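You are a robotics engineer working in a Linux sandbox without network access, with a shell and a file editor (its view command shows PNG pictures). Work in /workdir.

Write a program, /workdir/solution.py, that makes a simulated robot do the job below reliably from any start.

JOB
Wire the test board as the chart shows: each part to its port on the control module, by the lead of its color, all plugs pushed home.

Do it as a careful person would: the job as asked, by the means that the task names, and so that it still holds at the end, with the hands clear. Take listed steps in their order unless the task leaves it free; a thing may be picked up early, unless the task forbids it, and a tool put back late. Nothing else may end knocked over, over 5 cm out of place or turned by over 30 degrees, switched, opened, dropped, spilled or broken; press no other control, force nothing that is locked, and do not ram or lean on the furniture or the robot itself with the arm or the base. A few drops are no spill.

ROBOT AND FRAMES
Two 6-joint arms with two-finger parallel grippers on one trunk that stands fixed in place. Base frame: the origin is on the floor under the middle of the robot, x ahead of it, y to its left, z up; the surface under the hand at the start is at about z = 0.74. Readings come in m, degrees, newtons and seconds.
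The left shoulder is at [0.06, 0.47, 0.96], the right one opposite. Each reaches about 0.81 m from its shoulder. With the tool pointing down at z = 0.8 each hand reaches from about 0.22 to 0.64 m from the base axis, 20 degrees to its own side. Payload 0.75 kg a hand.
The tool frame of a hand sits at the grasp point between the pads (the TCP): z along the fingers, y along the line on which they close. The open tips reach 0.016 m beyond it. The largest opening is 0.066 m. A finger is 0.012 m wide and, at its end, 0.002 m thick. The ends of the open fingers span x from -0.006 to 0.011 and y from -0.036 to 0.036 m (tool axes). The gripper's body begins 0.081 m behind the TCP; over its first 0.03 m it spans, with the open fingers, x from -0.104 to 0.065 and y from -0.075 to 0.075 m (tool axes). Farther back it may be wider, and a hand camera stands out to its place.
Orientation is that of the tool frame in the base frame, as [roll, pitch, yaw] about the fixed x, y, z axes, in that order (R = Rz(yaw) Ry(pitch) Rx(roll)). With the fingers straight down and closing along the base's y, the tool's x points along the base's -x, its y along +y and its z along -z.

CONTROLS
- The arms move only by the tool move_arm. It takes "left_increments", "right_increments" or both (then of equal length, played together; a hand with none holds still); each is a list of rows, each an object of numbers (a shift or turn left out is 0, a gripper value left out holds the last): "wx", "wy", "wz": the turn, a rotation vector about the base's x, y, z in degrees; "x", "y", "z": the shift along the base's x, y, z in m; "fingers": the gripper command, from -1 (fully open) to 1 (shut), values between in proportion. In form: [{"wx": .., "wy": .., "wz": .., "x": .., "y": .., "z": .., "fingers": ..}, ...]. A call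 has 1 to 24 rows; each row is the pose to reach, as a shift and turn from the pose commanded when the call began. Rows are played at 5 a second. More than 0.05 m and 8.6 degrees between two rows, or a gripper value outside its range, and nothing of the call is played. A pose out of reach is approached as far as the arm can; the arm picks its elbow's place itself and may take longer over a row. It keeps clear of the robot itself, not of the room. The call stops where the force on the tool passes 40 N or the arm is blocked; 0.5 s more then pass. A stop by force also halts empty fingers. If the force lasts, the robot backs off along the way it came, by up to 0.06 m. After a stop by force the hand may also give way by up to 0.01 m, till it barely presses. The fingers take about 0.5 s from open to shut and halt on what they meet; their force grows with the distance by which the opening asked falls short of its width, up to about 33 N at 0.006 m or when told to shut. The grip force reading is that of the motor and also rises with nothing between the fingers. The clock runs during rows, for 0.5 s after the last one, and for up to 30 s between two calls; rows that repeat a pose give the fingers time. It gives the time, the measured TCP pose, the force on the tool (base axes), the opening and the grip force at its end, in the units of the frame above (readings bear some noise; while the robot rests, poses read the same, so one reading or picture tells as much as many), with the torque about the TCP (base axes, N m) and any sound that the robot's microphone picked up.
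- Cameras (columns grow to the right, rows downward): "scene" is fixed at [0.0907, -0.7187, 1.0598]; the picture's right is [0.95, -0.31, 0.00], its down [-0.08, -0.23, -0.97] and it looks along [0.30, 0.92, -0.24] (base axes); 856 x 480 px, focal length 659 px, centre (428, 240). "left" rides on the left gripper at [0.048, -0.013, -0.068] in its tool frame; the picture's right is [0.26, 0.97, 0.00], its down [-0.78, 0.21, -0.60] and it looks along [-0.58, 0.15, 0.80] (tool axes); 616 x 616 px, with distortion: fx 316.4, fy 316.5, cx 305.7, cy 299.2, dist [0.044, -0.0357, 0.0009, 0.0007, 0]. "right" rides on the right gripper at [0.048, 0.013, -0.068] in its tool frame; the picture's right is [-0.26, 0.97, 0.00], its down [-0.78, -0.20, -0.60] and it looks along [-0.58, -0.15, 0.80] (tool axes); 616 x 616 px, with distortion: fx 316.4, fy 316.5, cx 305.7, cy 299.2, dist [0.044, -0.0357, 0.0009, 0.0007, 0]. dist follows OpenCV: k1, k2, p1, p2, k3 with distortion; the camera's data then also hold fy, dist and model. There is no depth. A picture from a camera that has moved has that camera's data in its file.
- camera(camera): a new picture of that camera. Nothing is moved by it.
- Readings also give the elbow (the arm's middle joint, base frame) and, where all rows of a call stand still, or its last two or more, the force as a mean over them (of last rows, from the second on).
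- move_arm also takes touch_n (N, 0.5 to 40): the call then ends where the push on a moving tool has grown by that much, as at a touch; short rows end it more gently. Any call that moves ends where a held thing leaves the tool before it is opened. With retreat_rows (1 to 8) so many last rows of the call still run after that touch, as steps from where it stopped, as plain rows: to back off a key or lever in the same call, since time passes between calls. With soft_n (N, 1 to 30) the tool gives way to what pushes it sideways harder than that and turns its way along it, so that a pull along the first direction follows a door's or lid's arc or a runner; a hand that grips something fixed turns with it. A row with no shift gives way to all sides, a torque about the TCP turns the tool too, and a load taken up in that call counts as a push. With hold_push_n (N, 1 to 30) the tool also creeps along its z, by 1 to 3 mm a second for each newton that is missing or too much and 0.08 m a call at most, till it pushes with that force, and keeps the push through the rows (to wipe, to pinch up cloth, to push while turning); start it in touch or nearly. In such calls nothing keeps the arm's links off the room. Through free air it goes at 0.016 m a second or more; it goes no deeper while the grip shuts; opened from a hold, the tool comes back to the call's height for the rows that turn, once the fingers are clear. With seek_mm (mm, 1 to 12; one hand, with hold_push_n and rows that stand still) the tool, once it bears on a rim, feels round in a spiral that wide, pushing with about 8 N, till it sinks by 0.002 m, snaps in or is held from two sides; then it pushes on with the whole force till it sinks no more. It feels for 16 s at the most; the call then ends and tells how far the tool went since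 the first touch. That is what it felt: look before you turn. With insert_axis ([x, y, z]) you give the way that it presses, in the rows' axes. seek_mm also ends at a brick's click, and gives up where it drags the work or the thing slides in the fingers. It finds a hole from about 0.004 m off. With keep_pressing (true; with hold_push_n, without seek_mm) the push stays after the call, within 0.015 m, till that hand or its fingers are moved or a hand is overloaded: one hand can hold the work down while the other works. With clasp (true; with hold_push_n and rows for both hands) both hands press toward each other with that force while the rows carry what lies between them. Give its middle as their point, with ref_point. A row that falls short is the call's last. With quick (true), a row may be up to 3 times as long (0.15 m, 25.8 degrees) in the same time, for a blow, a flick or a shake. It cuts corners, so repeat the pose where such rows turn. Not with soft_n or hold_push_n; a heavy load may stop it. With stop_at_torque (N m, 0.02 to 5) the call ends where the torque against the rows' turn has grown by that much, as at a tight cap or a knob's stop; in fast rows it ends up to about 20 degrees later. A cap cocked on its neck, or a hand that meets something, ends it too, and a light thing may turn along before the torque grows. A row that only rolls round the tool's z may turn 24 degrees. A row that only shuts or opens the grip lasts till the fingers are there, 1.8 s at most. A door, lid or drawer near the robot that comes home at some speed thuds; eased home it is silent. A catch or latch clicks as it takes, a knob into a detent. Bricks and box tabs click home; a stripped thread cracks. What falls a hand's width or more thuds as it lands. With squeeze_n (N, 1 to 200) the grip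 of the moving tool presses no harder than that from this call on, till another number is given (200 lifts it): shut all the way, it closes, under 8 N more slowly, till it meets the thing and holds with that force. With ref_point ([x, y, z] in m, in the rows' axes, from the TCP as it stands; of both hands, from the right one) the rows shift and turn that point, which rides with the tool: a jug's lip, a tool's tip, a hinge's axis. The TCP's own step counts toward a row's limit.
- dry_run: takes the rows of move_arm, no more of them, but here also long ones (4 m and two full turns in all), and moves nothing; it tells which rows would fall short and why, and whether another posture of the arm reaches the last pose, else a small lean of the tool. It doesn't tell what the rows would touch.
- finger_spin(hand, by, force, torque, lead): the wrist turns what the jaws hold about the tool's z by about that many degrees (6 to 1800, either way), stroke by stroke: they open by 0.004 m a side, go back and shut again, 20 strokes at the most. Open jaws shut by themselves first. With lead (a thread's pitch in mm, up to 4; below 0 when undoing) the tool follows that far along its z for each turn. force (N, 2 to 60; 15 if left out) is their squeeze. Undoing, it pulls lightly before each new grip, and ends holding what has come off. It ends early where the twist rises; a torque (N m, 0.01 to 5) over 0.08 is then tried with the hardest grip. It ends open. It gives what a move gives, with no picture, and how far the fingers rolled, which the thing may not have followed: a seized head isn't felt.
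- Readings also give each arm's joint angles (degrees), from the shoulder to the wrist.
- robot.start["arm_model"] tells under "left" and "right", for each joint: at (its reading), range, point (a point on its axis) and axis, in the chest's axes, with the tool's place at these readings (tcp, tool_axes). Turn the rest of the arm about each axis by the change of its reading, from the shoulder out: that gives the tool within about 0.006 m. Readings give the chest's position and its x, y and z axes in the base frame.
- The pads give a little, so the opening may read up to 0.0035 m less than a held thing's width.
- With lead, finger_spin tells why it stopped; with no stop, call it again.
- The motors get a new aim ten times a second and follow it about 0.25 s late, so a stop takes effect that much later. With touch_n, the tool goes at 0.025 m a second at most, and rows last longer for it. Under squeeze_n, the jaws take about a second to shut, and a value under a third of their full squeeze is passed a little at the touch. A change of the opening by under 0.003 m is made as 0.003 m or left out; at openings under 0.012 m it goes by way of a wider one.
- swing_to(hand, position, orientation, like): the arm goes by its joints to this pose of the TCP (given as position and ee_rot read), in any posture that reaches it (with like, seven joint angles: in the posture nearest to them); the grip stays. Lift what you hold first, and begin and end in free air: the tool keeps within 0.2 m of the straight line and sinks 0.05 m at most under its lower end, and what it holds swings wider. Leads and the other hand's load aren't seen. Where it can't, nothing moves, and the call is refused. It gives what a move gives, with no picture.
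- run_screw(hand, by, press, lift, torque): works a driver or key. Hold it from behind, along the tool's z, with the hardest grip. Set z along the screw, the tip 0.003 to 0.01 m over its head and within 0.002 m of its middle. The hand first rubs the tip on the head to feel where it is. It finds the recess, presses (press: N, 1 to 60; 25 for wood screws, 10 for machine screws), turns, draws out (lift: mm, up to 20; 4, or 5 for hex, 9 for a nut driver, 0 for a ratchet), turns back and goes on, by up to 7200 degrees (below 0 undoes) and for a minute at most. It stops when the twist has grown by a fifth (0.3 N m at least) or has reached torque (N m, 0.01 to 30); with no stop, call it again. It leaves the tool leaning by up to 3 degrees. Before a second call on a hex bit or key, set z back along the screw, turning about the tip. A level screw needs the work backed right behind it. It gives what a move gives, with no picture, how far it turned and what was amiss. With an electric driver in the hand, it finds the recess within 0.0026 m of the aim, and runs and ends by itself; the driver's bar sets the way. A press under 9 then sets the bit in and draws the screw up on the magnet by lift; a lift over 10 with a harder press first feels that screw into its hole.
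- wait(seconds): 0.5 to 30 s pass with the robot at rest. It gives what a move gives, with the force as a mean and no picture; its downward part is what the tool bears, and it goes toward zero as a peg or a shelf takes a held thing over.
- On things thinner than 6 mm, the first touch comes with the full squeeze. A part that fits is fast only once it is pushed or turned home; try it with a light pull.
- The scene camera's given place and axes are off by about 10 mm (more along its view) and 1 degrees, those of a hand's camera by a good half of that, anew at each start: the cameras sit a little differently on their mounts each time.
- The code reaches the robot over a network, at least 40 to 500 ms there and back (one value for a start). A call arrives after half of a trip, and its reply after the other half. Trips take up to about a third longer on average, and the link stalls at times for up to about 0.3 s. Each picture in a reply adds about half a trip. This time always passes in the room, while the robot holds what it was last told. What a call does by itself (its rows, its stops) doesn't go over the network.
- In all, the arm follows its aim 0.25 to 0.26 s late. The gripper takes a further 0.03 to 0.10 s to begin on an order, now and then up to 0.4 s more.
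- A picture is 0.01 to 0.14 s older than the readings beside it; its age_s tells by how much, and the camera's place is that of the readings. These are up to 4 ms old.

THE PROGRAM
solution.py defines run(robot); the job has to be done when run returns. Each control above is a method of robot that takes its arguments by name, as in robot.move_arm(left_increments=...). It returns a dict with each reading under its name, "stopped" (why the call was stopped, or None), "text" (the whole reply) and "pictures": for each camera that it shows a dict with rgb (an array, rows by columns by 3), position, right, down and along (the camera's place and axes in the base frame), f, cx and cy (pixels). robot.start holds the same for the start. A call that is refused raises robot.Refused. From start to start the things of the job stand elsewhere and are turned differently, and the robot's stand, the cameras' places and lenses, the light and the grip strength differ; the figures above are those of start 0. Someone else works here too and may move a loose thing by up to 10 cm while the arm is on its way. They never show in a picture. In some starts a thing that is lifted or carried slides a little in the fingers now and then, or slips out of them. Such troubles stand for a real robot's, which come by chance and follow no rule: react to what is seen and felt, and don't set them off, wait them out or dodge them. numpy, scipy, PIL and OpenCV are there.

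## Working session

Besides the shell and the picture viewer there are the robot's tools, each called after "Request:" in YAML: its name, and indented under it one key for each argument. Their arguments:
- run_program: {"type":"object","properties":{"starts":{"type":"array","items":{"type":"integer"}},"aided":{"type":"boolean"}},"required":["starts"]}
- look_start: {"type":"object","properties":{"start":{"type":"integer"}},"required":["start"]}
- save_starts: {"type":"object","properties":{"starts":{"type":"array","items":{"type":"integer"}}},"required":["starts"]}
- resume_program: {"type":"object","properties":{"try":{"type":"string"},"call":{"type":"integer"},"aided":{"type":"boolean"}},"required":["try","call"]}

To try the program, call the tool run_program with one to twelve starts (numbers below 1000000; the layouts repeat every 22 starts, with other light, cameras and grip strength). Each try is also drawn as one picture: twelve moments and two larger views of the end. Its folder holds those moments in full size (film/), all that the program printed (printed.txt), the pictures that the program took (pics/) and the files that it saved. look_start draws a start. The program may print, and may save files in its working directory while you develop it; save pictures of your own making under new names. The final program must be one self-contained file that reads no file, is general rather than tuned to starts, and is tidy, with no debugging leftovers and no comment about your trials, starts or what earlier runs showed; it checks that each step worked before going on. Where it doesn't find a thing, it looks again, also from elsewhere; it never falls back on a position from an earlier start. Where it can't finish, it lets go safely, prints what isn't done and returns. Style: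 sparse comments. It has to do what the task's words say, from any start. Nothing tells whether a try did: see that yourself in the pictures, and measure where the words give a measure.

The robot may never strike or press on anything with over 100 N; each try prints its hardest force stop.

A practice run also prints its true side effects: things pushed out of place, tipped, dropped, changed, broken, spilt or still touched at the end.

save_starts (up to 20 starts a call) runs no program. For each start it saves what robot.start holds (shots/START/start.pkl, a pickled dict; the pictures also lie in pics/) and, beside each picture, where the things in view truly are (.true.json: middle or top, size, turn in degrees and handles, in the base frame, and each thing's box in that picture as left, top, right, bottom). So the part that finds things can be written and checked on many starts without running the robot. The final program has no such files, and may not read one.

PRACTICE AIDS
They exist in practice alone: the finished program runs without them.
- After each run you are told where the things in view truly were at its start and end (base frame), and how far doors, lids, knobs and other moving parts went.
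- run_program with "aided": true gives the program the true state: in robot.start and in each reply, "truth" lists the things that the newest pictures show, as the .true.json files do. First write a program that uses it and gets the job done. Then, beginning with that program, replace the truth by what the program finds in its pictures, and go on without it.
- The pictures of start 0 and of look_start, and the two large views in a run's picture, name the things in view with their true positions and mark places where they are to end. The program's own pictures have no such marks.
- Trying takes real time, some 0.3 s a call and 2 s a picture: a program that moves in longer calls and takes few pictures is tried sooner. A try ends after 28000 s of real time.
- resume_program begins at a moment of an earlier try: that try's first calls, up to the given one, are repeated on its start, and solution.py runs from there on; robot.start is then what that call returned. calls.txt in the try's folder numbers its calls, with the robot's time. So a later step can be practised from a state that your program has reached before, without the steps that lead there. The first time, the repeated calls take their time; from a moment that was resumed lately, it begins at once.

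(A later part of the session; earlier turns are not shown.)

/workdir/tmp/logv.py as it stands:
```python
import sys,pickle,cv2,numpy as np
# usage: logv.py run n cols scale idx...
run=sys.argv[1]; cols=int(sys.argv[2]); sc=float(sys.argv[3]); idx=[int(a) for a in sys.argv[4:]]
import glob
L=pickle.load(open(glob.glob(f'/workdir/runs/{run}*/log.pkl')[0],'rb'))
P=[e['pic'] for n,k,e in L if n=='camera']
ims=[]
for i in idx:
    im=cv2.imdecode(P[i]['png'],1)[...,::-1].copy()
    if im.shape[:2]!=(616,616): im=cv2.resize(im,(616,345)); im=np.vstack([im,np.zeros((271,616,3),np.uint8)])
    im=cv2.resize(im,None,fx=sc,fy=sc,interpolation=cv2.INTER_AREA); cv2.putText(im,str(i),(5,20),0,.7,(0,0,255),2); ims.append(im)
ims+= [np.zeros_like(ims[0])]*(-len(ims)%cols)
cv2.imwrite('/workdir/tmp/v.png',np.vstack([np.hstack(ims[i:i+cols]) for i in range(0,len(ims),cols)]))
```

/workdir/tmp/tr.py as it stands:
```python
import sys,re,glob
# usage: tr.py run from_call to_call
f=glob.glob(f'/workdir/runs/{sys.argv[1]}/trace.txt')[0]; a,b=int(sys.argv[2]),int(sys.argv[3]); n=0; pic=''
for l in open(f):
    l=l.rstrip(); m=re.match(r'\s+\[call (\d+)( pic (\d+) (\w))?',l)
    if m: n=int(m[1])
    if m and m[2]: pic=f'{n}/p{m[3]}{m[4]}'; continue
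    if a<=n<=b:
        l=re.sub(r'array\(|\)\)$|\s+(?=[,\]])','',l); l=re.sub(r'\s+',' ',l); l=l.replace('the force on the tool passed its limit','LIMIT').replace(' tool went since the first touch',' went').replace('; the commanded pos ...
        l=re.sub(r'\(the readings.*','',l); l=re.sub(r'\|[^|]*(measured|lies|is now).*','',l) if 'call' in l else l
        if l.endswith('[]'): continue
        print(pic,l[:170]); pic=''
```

View /workdir/tmp/v.png

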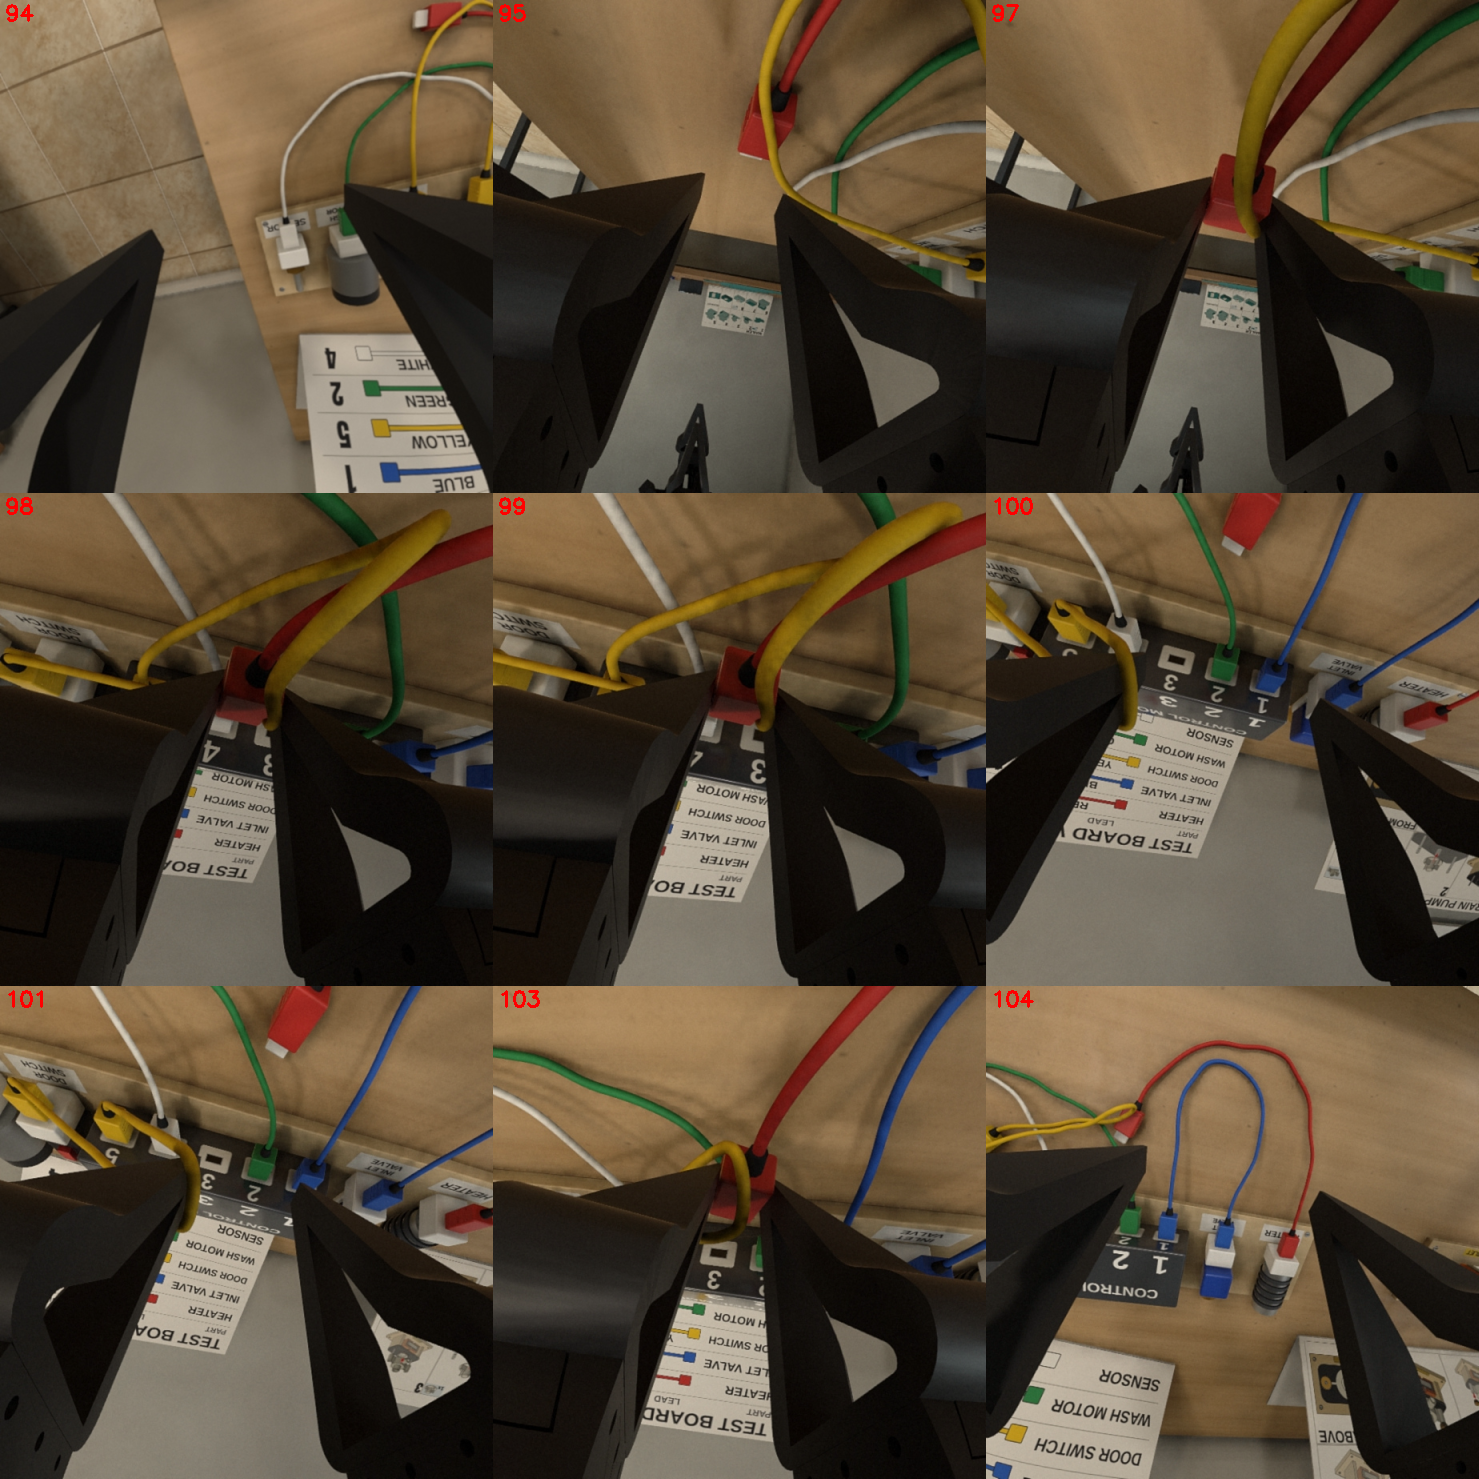

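```bash
cd /workdir; python3 tmp/tr.py 015_start8 0 800 | grep -vE "^  (pad|ease|place|board \(|checkpoint)|miss|press|heard: snap|check " | grep -vE "in hand \(0\.[678]" | cut -c1-130 | head -230
```

```text
 mount left 0.98 [-0.2 0.2 0.4 -8. 0.3 10.3]
7/p2l dead band left [0.04, 0.75, 0.46, 0.22, 0.29, 0.06] [0.05, 0.05, 0.12, 0.1, 0.13, 0.1]
 mount right 1.0 [ 0.3 -0.1 -0.4 0.2 -2.9 3.1]
23/p5r dead band right [0.04, 0.88, 0.52, 0.06, 0.27, 0.22] [0.04, 0.07, 0.14, 0.04, 0.09, 0.14]
 board [543.4 61.4 772.1 -1.] [-0.7 -0. 0.4 -2.2 -2.2 -3.4 -0.1 -0.2 0.7 0.5 1.1 -5.5]
35/p6l  look ('left', 0.3, 0.3) {'red': ['(409 352 741 | r-0 p-1 h87)'], 'blue': ['(489 292 742 | r-0 p-0 h89)'], 'yellow': ['(256
37/p7l  look ('left', 0.43, 0.3) {'red': ['(409 352 742 | r1 p-1 h87)'], 'green': ['(454 189 742 | r-0 p-0 h90)'], 'white': ['(365
39/p8l  look ('left', 0.36, 0.12) {'red': ['(389 -49 740 | r1 p1 h-92)', '(410 356 742 | r-0 p-0 h86)'], 'blue': ['(481 -107 740 |
42/p9r  look ('right', 0.3, -0.1) {'yellow': ['(282 -137 742 | r1 p-1 h-87)'], 'green': ['(458 -210 740 | r1 p1 h-87)'], 'white': 
45/p10l  look ('left', 0.47, 0.2) {'blue': ['(493 293 742 | r-0 p1 h88)']}
  take blue (493 293 742 | r-0 p1 h88) left 20 0 for inlet valve
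47/p11l  refit 0.97 True (496 292 742 | r-1 p0 h89) [ 2. -0.9 0.5]
49/p12l  refit 0.83 True (496 292 743 | r0 p1 h89) [ 0.2 -0.8 0.9]
  grip 0.0168
57/p15l  in hand (0.49, [(27, 80), (21, 21), (8, 13)], [ 0.1, -5.5, -0.3, -0.2, -0.2, 3.1]
 SEATED blue inlet valve 121
73/p18r  look ('right', 0.42, -0.14) {}
76/p19l  look ('left', 0.47, 0.2) {}
79/p20r  look ('right', 0.36, -0.27) {}
81/p21r  look ('right', 0.34, -0.02) {'blue': ['(490 -107 741 | r1 p1 h-77)']}
  take blue (490 -107 741 | r1 p1 h-77) right -10 0 for port 1
83/p22r  refit 0.91 True (491 -106 741 | r-0 p-0 h-79) [-0. 1.2 0.5]
85/p23r  refit 0.88 True (491 -106 742 | r-0 p-0 h-79) [ 0.2 -0.1 0.3]
  grip 0.0168
  spot (317 -15 743 | r0 p0 h-79) 0
96/p25r  look ('right', 0.34, -0.02) {'blue': ['(317 -12 742 | r-1 p-1 h-78)']}
  take blue (317 -12 742 | r-1 p-1 h-78) left 20 0 for port 1
99/p26l  refit 0.99 True (319 -8 738 | r-0 p1 h-78) [ 2.8 3.8 -4.6]
101/p27l  refit 0.87 True (320 -8 739 | r-1 p2 h-79) [0. 0.2 0.6]
  grip 0.0168
 SEATED blue port 1 204
123/p33r  look ('right', 0.42, -0.14) {'green': ['(461 -209 741 | r1 p0 h-90)']}
  take green (461 -209 741 | r1 p0 h-90) right 20 0 for wash motor
125/p34r  refit 0.92 True (462 -211 740 | r-1 p-1 h-90) [ 0.9 -1.3 -1.]
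127/p35r  refit 0.85 True (463 -210 741 | r-1 p-1 h-90) [0.7 0.5 0.6]
  grip 0.0168
 SEATED green wash motor 248
150/p41l  look ('left', 0.47, 0.2) {'green': ['(459 177 742 | r-0 p-1 h73)']}
  take green (459 177 742 | r-0 p-1 h73) left 25 0 for port 2
152/p42l  refit 0.9 True (461 179 739 | r1 p0 h74) [ 2.1 2.1 -2.9]
154/p43l  refit 0.8 True (461 178 741 | r0 p1 h73) [-0.1 -0.7 1.2]
  grip 0.0168
 SEATED green port 2 290
175/p49l  look ('left', 0.43, 0.3) {'red': ['(414 352 742 | r0 p-1 h87)']}
  take red (414 352 742 | r0 p-1 h87) left 20 0 for heater
177/p50l  refit 1.0 True (417 352 743 | r-1 p0 h87) [ 2.5 -0.7 1.1]
179/p51l  refit 0.94 True (417 352 743 | r-0 p0 h87) [-0.1 0.1 0.4]
  grip 0.0168
187/p54l  in hand (0.58, [(37, 80), (21, 21), (7, 11)], [ 0.1, -4.8, -0., 0., -0., 2.4]
189/p55l  in hand (0.54, [(32, 80), (21, 21), (8, 12)], [ 0.1, -1.6, 0.1, 0.2, 0.1, 0.7]
 SEATED red heater 334
203/p57r  look ('right', 0.42, -0.14) {'red': ['(394 -32 741 | r-2 p-0 h-89)']}
  take red (394 -32 741 | r-2 p-0 h-89) left 40 0 for port 3
206/p58l  refit 0.97 True (397 -31 738 | r-0 p1 h-89) [ 2.5 0.8 -3.5]
208/p59l  refit 0.98 True (397 -31 738 | r-0 p1 h-90) [0. 0.1 0.3]
  grip 0.0168
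 SEATED red port 3 379
230/p65r  look ('right', 0.36, -0.27) {'white': ['(347 -184 743 | r-1 p-0 h-93)']}
  take white (347 -184 743 | r-1 p-0 h-93) right 20 0 for sensor
232/p66r  refit 0.86 True (349 -187 743 | r0 p-1 h-94) [ 2.2 -3. 0.2]
234/p67r  refit 0.88 True (349 -187 743 | r0 p-0 h-94) [0.5 0.5 0.6]
  grip 0.0168
243/p70r  in hand (0.5, [(31, 81), (19, 21), (8, 13)], [-0.1, -5.6, 0.1, 0.4, 0.1, 2.6]
 SEATED white sensor 425
257/p73l  look ('left', 0.43, 0.3) {}
259/p74l  look ('left', 0.36, 0.12) {'white': ['(360 101 743 | r-1 p-0 h92)']}
  take white (360 101 743 | r-1 p-0 h92) left 15 0 for port 4
261/p75l  refit 0.97 True (363 101 742 | r-0 p0 h92) [ 2.9 -0.4 -0.6]
263/p76l  refit 0.87 True (363 101 742 | r-1 p1 h92) [ 0.1 0.3 -0.3]
  grip 0.0168
267/p77l  in hand None
  spot (364 89 743 | r0 p0 h92) 0
 FAILED white port 4 the plug was not made out in the fingers
273/p78l  look ('left', 0.36, 0.12) {'white': ['(360 90 743 | r-0 p0 h92)']}
  take white (360 90 743 | r-0 p0 h92) left -15 0 for port 4
275/p79l  refit 0.9 True (362 90 742 | r0 p-0 h92) [ 1.6 0.2 -0.9]
277/p80l  refit 0.9 True (362 90 743 | r-0 p0 h92) [0.3 0. 1.]
  grip 0.0168
  spot (349 59 743 | r0 p0 h23) 0
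  retilt -15 40
287/p82l  in hand (0.57, [(37, 80), (17, 21), (10, 11)], [ 0.2, -26.3, -0.2, -3.9, -0.2, 9.8]
  spot (348 44 743 | r0 p0 h22) 0
  retilt 17 40
292/p83l  in hand None
  spot (348 29 743 | r0 p0 h21) 0
 FAILED white port 4 the plug was not made out in the fingers
299/p84r  look ('right', 0.34, -0.02) {'white': ['(350 32 742 | r-0 p-1 h38)']}
  take white (350 32 742 | r-0 p-1 h38) left 25 0 for port 4
302/p85l  refit 0.92 True (350 32 741 | r-0 p1 h38) [ 0.4 0.2 -2.1]
304/p86l  refit 0.87 True (350 32 741 | r-0 p1 h38) [ 0.1 -0.3 0.3]
  grip 0.0168
  spot (348 30 743 | r0 p0 h19) 0
  retilt 21 40
  spot (348 30 743 | r0 p0 h19) 0
  retilt 24 40
318/p89l  in hand None
  spot (348 30 743 | r0 p0 h19) 0
 FAILED white port 4 the plug was not made out in the fingers
325/p90r  look ('right', 0.34, -0.02) {'white': ['(348 33 742 | r1 p-1 h39)']}
  take white (348 33 742 | r1 p-1 h39) left 0 0 for port 4
328/p91l  refit 0.98 True (349 33 741 | r0 p-0 h40) [ 0.9 0.5 -1.4]
330/p92l  refit 0.98 True (349 33 742 | r-0 p1 h40) [-0.1 0.2 0.5]
  grip 0.0168
  spot (348 29 743 | r0 p0 h20) 0
  retilt 1 40
339/p94l  in hand None
  spot (348 29 743 | r0 p0 h20) 0
 FAILED white port 4 the plug was not made out in the fingers
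  [call 345] right hand out of reach, approached as far as the arm can: row 15 (row 15: the arm is stretched; short by 0.011 m and
346/p95r  look ('right', 0.34, -0.02) {'white': ['(348 34 742 | r1 p-1 h37)']}
  take white (348 34 742 | r1 p-1 h37) left 35 0 for port 4
349/p96l  refit 0.82 True (349 33 742 | r0 p-0 h37) [ 0.5 -0.4 0.2]
351/p97l  refit 0.86 True (349 33 742 | r1 p-1 h37) [ 0.3 0.1 -0.1]
  grip 0.0168
  spot (348 29 743 | r0 p0 h19) 0
  retilt 32 40
  spot (348 29 743 | r0 p0 h19) 0
  retilt 33 40
  spot (348 29 743 | r0 p0 h19) 0
  retilt 31 40
  spot (348 29 743 | r0 p0 h20) 0
  retilt 31 40
  spot (363 44 743 | r0 p0 h-0) -0.3
381/p103l  look ('left', 0.36, 0.12) {'white': ['(367 53 743 | r-0 p-1 h38)']}
  take white (367 53 743 | r-0 p-1 h38) left 40 0 for port 4
383/p104l  refit 0.85 True (368 53 742 | r1 p-1 h38) [ 1.2 0.5 -0.]
385/p105l  refit 0.84 True (368 53 742 | r0 p-4 h38) [0.3 0.3 0.3]
  grip 0.0168
391/p107l  in hand (0.56, [(37, 80), (20, 21), (0, 0)], [ 0.1, -7.4, -0.1, -0.8, -0.2, 4.1]
  spot (468 13 743 | r0 p0 h-2) -1.8
  retilt 29 40
396/p108l  in hand None
  spot (468 13 743 | r0 p0 h-2) 0
 FAILED white port 4 the plug was not made out in the fingers
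402/p109l  look ('left', 0.47, 0.2) {'white': ['(470 14 743 | r-0 p-1 h-1)']}
  take white (470 14 743 | r-0 p-1 h-1) left 40 0 for port 4
404/p110l  refit 0.96 True (470 16 742 | r-0 p-2 h0) [ 0.4 2.6 -1.5]
406/p111l  refit 0.9 True (470 16 742 | r0 p-3 h0) [0. 0. 0.5]
  grip 0.0168
 SEATED white port 4 739
443/p121r  look ('right', 0.3, -0.1) {'yellow': ['(287 -138 743 | r1 p-1 h-87)']}
  take yellow (287 -138 743 | r1 p-1 h-87) right 30 0 for door switch
445/p122r  refit 0.97 True (290 -140 742 | r-0 p-1 h-87) [ 2.5 -1.5 -0.5]
447/p123r  refit 0.88 True (290 -140 743 | r-1 p-1 h-87) [ 0. -0.2 0.5]
  grip 0.0168
456/p126r  in hand (0.58, [(37, 80), (20, 21), (7, 10)], [-0., -5.7, 0.3, 0.8, 0.1, 2.1]
 SEATED yellow door switch 791
472/p129l  look ('left', 0.3, 0.3) {'yellow': ['(283 194 743 | r1 p1 h113)']}
  take yellow (283 194 743 | r1 p1 h113) left 15 0 for port 5
474/p130l  refit 0.99 True (286 196 743 | r-1 p0 h113) [3. 2.3 0.4]
476/p131l  refit 0.91 True (285 196 744 | r-0 p0 h113) [-0.2 0.1 0.2]
  grip 0.0168
  spot (289 60 743 | r0 p0 h93) -5.4
487/p133r  look ('right', 0.34, -0.02) {'yellow': ['(283 61 741 | r1 p-1 h83)']}
  take yellow (283 61 741 | r1 p-1 h83) right 40 0 for port 5
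489/p134r  refit 0.96 True (286 56 741 | r1 p1 h82) [ 3. -4.5 -0.2]
491/p135r  refit 1.0 True (286 57 742 | r1 p1 h83) [0.2 0.2 0.6]
  grip 0.0168
  spot (363 -16 743 | r0 p0 h3) 0
  retilt 21 40
  spot (363 -16 743 | r0 p0 h3) 0
  retilt 25 40
  spot (363 -16 743 | r0 p0 h3) 0
  retilt 25 40
  spot (362 -46 743 | r0 p0 h3) 0
519/p141r  look ('right', 0.34, -0.02) {'yellow': ['(337 -6 744 | r-1 p-1 h50)']}
  take yellow (337 -6 744 | r-1 p-1 h50) right 15 0 for port 5
521/p142r  refit 1.0 True (338 -8 741 | r0 p0 h50) [ 1.3 -2.5 -3.2]
523/p143r  refit 0.96 True (339 -8 742 | r1 p0 h51) [0.4 0.2 0.1]
  grip 0.0168
  spot (362 -31 743 | r0 p0 h38) 0
  retilt 17 40
  spot (362 -31 743 | r0 p0 h37) 0
  retilt 26 40
  spot (362 -31 743 | r0 p0 h37) 0
  retilt 27 40
  spot (362 -31 743 | r0 p0 h37) 0
  retilt 27 40
  spot (362 -31 743 | r0 p0 h56) 0
554/p149r  look ('right', 0.34, -0.02) {'yellow': ['(360 -29 743 | r1 p-1 h49)']}
  take yellow (360 -29 743 | r1 p-1 h49) right 15 0 for port 5
556/p150r  refit 0.97 True (361 -31 741 | r1 p0 h48) [ 1.1 -2.1 -2.4]
558/p151r  refit 0.97 True (362 -31 742 | r1 p0 h49) [0.5 0.1 0.5]
  grip 0.0168
  spot (362 -61 743 | r0 p0 h36) 0
  retilt 16 40
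  spot (362 -61 743 | r0 p0 h36) 0
  retilt 26 40
  spot (362 -61 743 | r0 p0 h35) 0
  retilt 27 40
  spot (362 -61 743 | r0 p0 h35) 0
  retilt 27 40
  spot (332 -45 743 | r0 p0 h14) -1.3
588/p157r  look ('right', 0.34, -0.02) {'yellow': ['(312 -23 743 | r0 p1 h61)']}
  take yellow (312 -23 743 | r0 p1 h61) right 15 0 for port 5
590/p158r  refit 1.0 True (314 -25 741 | r1 p-0 h61) [ 2.1 -2.1 -1.5]
592/p159r  refit 0.99 True (314 -26 742 | r1 p0 h61) [-0. -0.3 0.7]
  grip 0.0168
  spot (332 -45 743 | r0 p0 h30) 0
  retilt 16 40
  spot (332 -45 743 | r0 p0 h30) 0
  retilt 28 40
  spot (332 -45 743 | r0 p0 h29) 0
  retilt 28 40
  spot (332 -45 743 | r0 p0 h28) 0
  retilt 28 40
  spot (332 -45 743 | r0 p0 h7) 0
622/p165r  look ('right', 0.34, -0.02) {'yellow': ['(286 -12 742 | r2 p1 h74)']}
  take yellow (286 -12 742 | r2 p1 h74) right 15 0 for port 5
624/p166r  refit 1.0 True (288 -16 741 | r1 p0 h73) [ 2.3 -3.6 -1.2]
626/p167r  refit 0.97 True (288 -16 742 | r2 p0 h74) [-0.1 -0. 0.7]
  grip 0.0168
  spot (333 -15 743 | r0 p0 h73) -0.4
  retilt 16 40
  spot (348 -16 743 | r0 p0 h73) 0
  retilt 27 40
  spot (347 -31 743 | r0 p0 h72) -0.0
  retilt 27 40
  spot (362 -31 743 | r0 p0 h71) 0
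  retilt 28 40
  spot (363 -16 743 | r0 p0 h50) -0.8
657/p173r  look ('right', 0.34, -0.02) {'yellow': ['(362 -11 743 | r0 p0 h43)']}
  take yellow (362 -11 743 | r0 p0 h43) right 15 0 for port 5
659/p174r  refit 1.0 True (364 -13 741 | r1 p0 h43) [ 1.6 -2. -2.2]
661/p175r  refit 0.96 True (364 -13 741 | r1 p0 h43) [ 0.3 0.1 -0.1]
  grip 0.0168
  spot (333 15 743 | r0 p0 h43) 0
  retilt 12 40
  spot (333 15 743 | r0 p0 h42) 0
  retilt 24 40
```

```bash
cd /workdir; python3 tmp/tr.py 015_start8 487 535 | cut -c1-150; python3 tmp/tr.py 015_start8 660 800 | grep -vE "^  (pad|ease|place|checkpoint)|miss" | cut -c1-130 | tail -42; python3 tmp/logv.py 015_start8 3 0.7 133 134 135 136 137 138 77 83 89
```

```text
487/p133r  look ('right', 0.34, -0.02) {'yellow': ['(283 61 741 | r1 p-1 h83)']}
  take yellow (283 61 741 | r1 p-1 h83) right 40 0 for port 5
489/p134r  refit 0.96 True (286 56 741 | r1 p1 h82) [ 3. -4.5 -0.2]
  place [((None, 0.03, 0), np.float64(0.0)), ((None, 0.03, 0), np.float64(0.0))]
491/p135r  refit 1.0 True (286 57 742 | r1 p1 h83) [0.2 0.2 0.6]
  miss [1.7 1.8 1.9] [-1.0, -3.6, 3.7]
  miss [-2. -0. -0.1] [0.7, 3.7, 5.1]
  grip 0.0168
496/p136r  in hand (0.72, [(50, 77), (21, 21), (0, 0)], [-0., 0.6, 0.4, -0.4, 0.1, 0.3]
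  pad [-18.1 0. -0.]
  ease -1.2
  pad [-18.1 0. -0.]
  ease -1.2
498/p137r  in hand (0.77, [(56, 80), (21, 21), (9, 11)], [ 0.1, -20., -0.1, -0., -0., 2.7]
  board (154, 0.8, (0, 0)) plug [ 0.7 -19.9 3.3 -35.4 3. 7.1]
  pad [-17.9 0. 3.6]
  ease -14.1
  pad [-17.9 0. 3.6]
  ease -14.1
  spot (363 -16 743 | r0 p0 h3) 0
  retilt 21 40
  pressed [ 0.2 -0.2 -0. -2.3 2. 3.4] [-2.4, -0.6, 16.3]
503/p138r  in hand (0.75, [(59, 80), (21, 21), (3, 10)], [ -0.1, -18.4, 0., 1.3, -0.1, 5.]
  pad [-18.6 0.2 4.6]
  ease -7.8
  pad [-18.6 0.2 4.6]
  ease -7.8
  spot (363 -16 743 | r0 p0 h3) 0
  retilt 25 40
  pressed [-0.2 0.1 -0. -3.8 0.6 2.3] [-2.1, -0.6, 14.8]
508/p139r  in hand (0.77, [(62, 80), (21, 21), (3, 10)], [ 0.1, -17.7, 0.1, 0.6, 0., 5.9]
  pad [-18.7 0.2 4.6]
  ease -7.3
  pad [-18.7 0.2 4.6]
  ease -7.3
  spot (363 -16 743 | r0 p0 h3) 0
  retilt 25 40
  pressed [-0.1 0. 0. -2.3 0.2 2.2] [-1.8, -2.8, 15.7]
513/p140r  in hand (0.77, [(62, 80), (21, 21), (2, 9)], [ 0., -17.2, -0.1, 0.7, -0.1, 5.8]
  pad [-18.8 0.2 4.6]
  ease -6.7
  spot (362 -46 743 | r0 p0 h3) 0
  checkpoint 517
519/p141r  look ('right', 0.34, -0.02) {'yellow': ['(337 -6 744 | r-1 p-1 h50)']}
  take yellow (337 -6 744 | r-1 p-1 h50) right 15 0 for port 5
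521/p142r  refit 1.0 True (338 -8 741 | r0 p0 h50) [ 1.3 -2.5 -3.2]
  place [((None, 0.03, 0), np.float64(0.0)), ((None, 0.03, 0), np.float64(0.0))]
523/p143r  refit 0.96 True (339 -8 742 | r1 p0 h51) [0.4 0.2 0.1]
  miss [1.3 2.3 1.7] [-2.8, -5.6, 2.9]
  miss [-0.5 -3.1 -0.6] [3.3, 7.6, -4.2]
  grip 0.0168
528/p144r  in hand (0.79, [(64, 80), (14, 21), (10, 11)], [-0.1, 1.8, 0.2, 2.2, -0.1, 0.9]
  pad [-17.7 0.2 -0.9]
  ease -18.0
  spot (362 -31 743 | r0 p0 h38) 0
  retilt 17 40
  pressed [-0.1 -0.1 -1. 0.7 -1.6 1.5] [-0.9, -2.5, 15.0]
533/p145r  in hand (0.74, [(55, 80), (21, 21), (5, 8)], [ 0.1, -17.3, -0.1, -1.5, 0.1, 6.6]
  pad [-17.7 0. -2.3]
  ease -7.4
  pad [-17.7 0. -2.3]
  ease -7.4
  spot (362 -31 743 | r0 p0 h37) 0
  retilt 26 40
  pressed [-0. -0.2 -0.8 0.3 -2.8 3.] [-3.8, -4.3, 18.3]
  take yellow (331 18 743 | r1 p-0 h57) right 15 0 for port 5
693/p182r  refit 0.99 True (333 15 741 | r1 p-0 h57) [ 1.9 -2.1 -2.]
695/p183r  refit 1.0 True (333 15 741 | r1 p0 h57) [-0.1 -0.1 0.6]
  grip 0.0168
699/p184r  in hand (0.78, [(66, 81), (14, 21), (9, 12)], [ 0.1, 1.9, -0.3, 0.6, -0.2, 0.3]
  spot (333 -15 743 | r0 p0 h43) 0
  retilt 17 40
  pressed [ 0.5 0. -0.6 1.5 0.6 1.3] [0.1, 0.0, 13.8]
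704/p185r  in hand (0.74, [(54, 80), (21, 21), (0, 0)], [ 0., -14.7, -0.1, -0.8, 0., 5.5]
  spot (333 -15 743 | r0 p0 h42) 0
  retilt 28 40
  pressed [-0. -0.2 -0.6 -0.1 -2.4 2.1] [-2.2, -3.5, 17.9]
709/p186r  in hand (0.81, [(60, 79), (21, 21), (0, 0)], [ -0., -11.8, 0., -0.8, 0., 3.7]
  spot (333 -15 743 | r0 p0 h42) 0
  retilt 31 40
  pressed [ 0.3 -0.2 -0.3 0.1 -0.5 2.2] [-1.9, -2.1, 17.4]
714/p187r  in hand (0.8, [(59, 79), (21, 21), (0, 0)], [ 0., -11.5, -0.1, -0.6, -0., 3.2]
  spot (333 -15 743 | r0 p0 h42) 0
  retilt 31 40
  pressed [ 0.3 0.1 -0.3 -1.7 -1.7 2.4] [-3.8, -5.5, 19.3]
719/p188r  in hand (0.83, [(62, 79), (21, 21), (0, 0)], [ 0., -11.6, 0.1, -0.9, 0.1, 3.3]
  spot (378 14 743 | r0 p0 h62) -0.1
725/p189r  look ('right', 0.34, -0.02) {'yellow': ['(377 15 742 | r-1 p-1 h38)']}
  take yellow (377 15 742 | r-1 p-1 h38) right 40 0 for port 5
727/p190r  refit 0.96 True (379 12 740 | r1 p1 h38) [ 1.8 -3.1 -2.7]
729/p191r  refit 0.99 True (379 12 741 | r1 p0 h38) [0.2 0.2 1.1]
  grip 0.0168
733/p192r  in hand (0.8, [(57, 77), (21, 21), (0, 0)], [ 0., 1., 0.2, -2.2, -0., -0.]
735/p193r  in hand (0.82, [(59, 77), (21, 21), (0, 0)], [-0., -0.3, 0.1, 0.2, -0., 0.1]
  board (159, 0.79, (0, 0)) plug [ 0.5 -0.5 3.5 -35.8 1.8 4.7]
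737/p194r  in hand (0.82, [(59, 77), (21, 21), (0, 0)], [ 0., -0.6, 0.2, 0.3, 0.1, 0.1]
  board (157, 0.8, (5, 5)) plug [ -0. -0.4 4. -27.9 0.8 0.9]
739/p195r  in hand (0.83, [(60, 77), (21, 21), (0, 0)], [ 0., 0.2, 0.1, -0.3, 0.1, 0.]
  board (149, 0.8, (0, 0)) plug [ 0.1 0.1 3.7 -20.9 -1. 0.3]
  press 5 [ 2.2 0.3 -0.2] [-0.3 0.1 3.3] [-5.5, -0.4, 1.2] 69.2
  press 6 [4. 0.3 0.] [-0.3 -0.3 3.8] [5.3, 14.0, -5.3] 69.2
  press 11 [ 6.2 0.5 -0.1] [-0.3 -0. 3.3] [-2.7, 10.0, -3.2] 69.8
  press 16 [ 9.2 0.7 -0.] [-0.3 -0.2 3.5] [-7.6, 12.6, -4.1] 70.1
  [call 745] heard: snap | stopped in row 8 (right hand): the arm was blocked
  press 22 [10.1 1.1 0.1] [-0.2 -0. 3.1] [0.5, 2.1, 2.0] 70.5
 SEATED yellow port 5 1266
748/p196r  check port 5 (0.89, 90, [ 0.1, -0.1, 3.1, 0.1, -0.3, -0.2]
```

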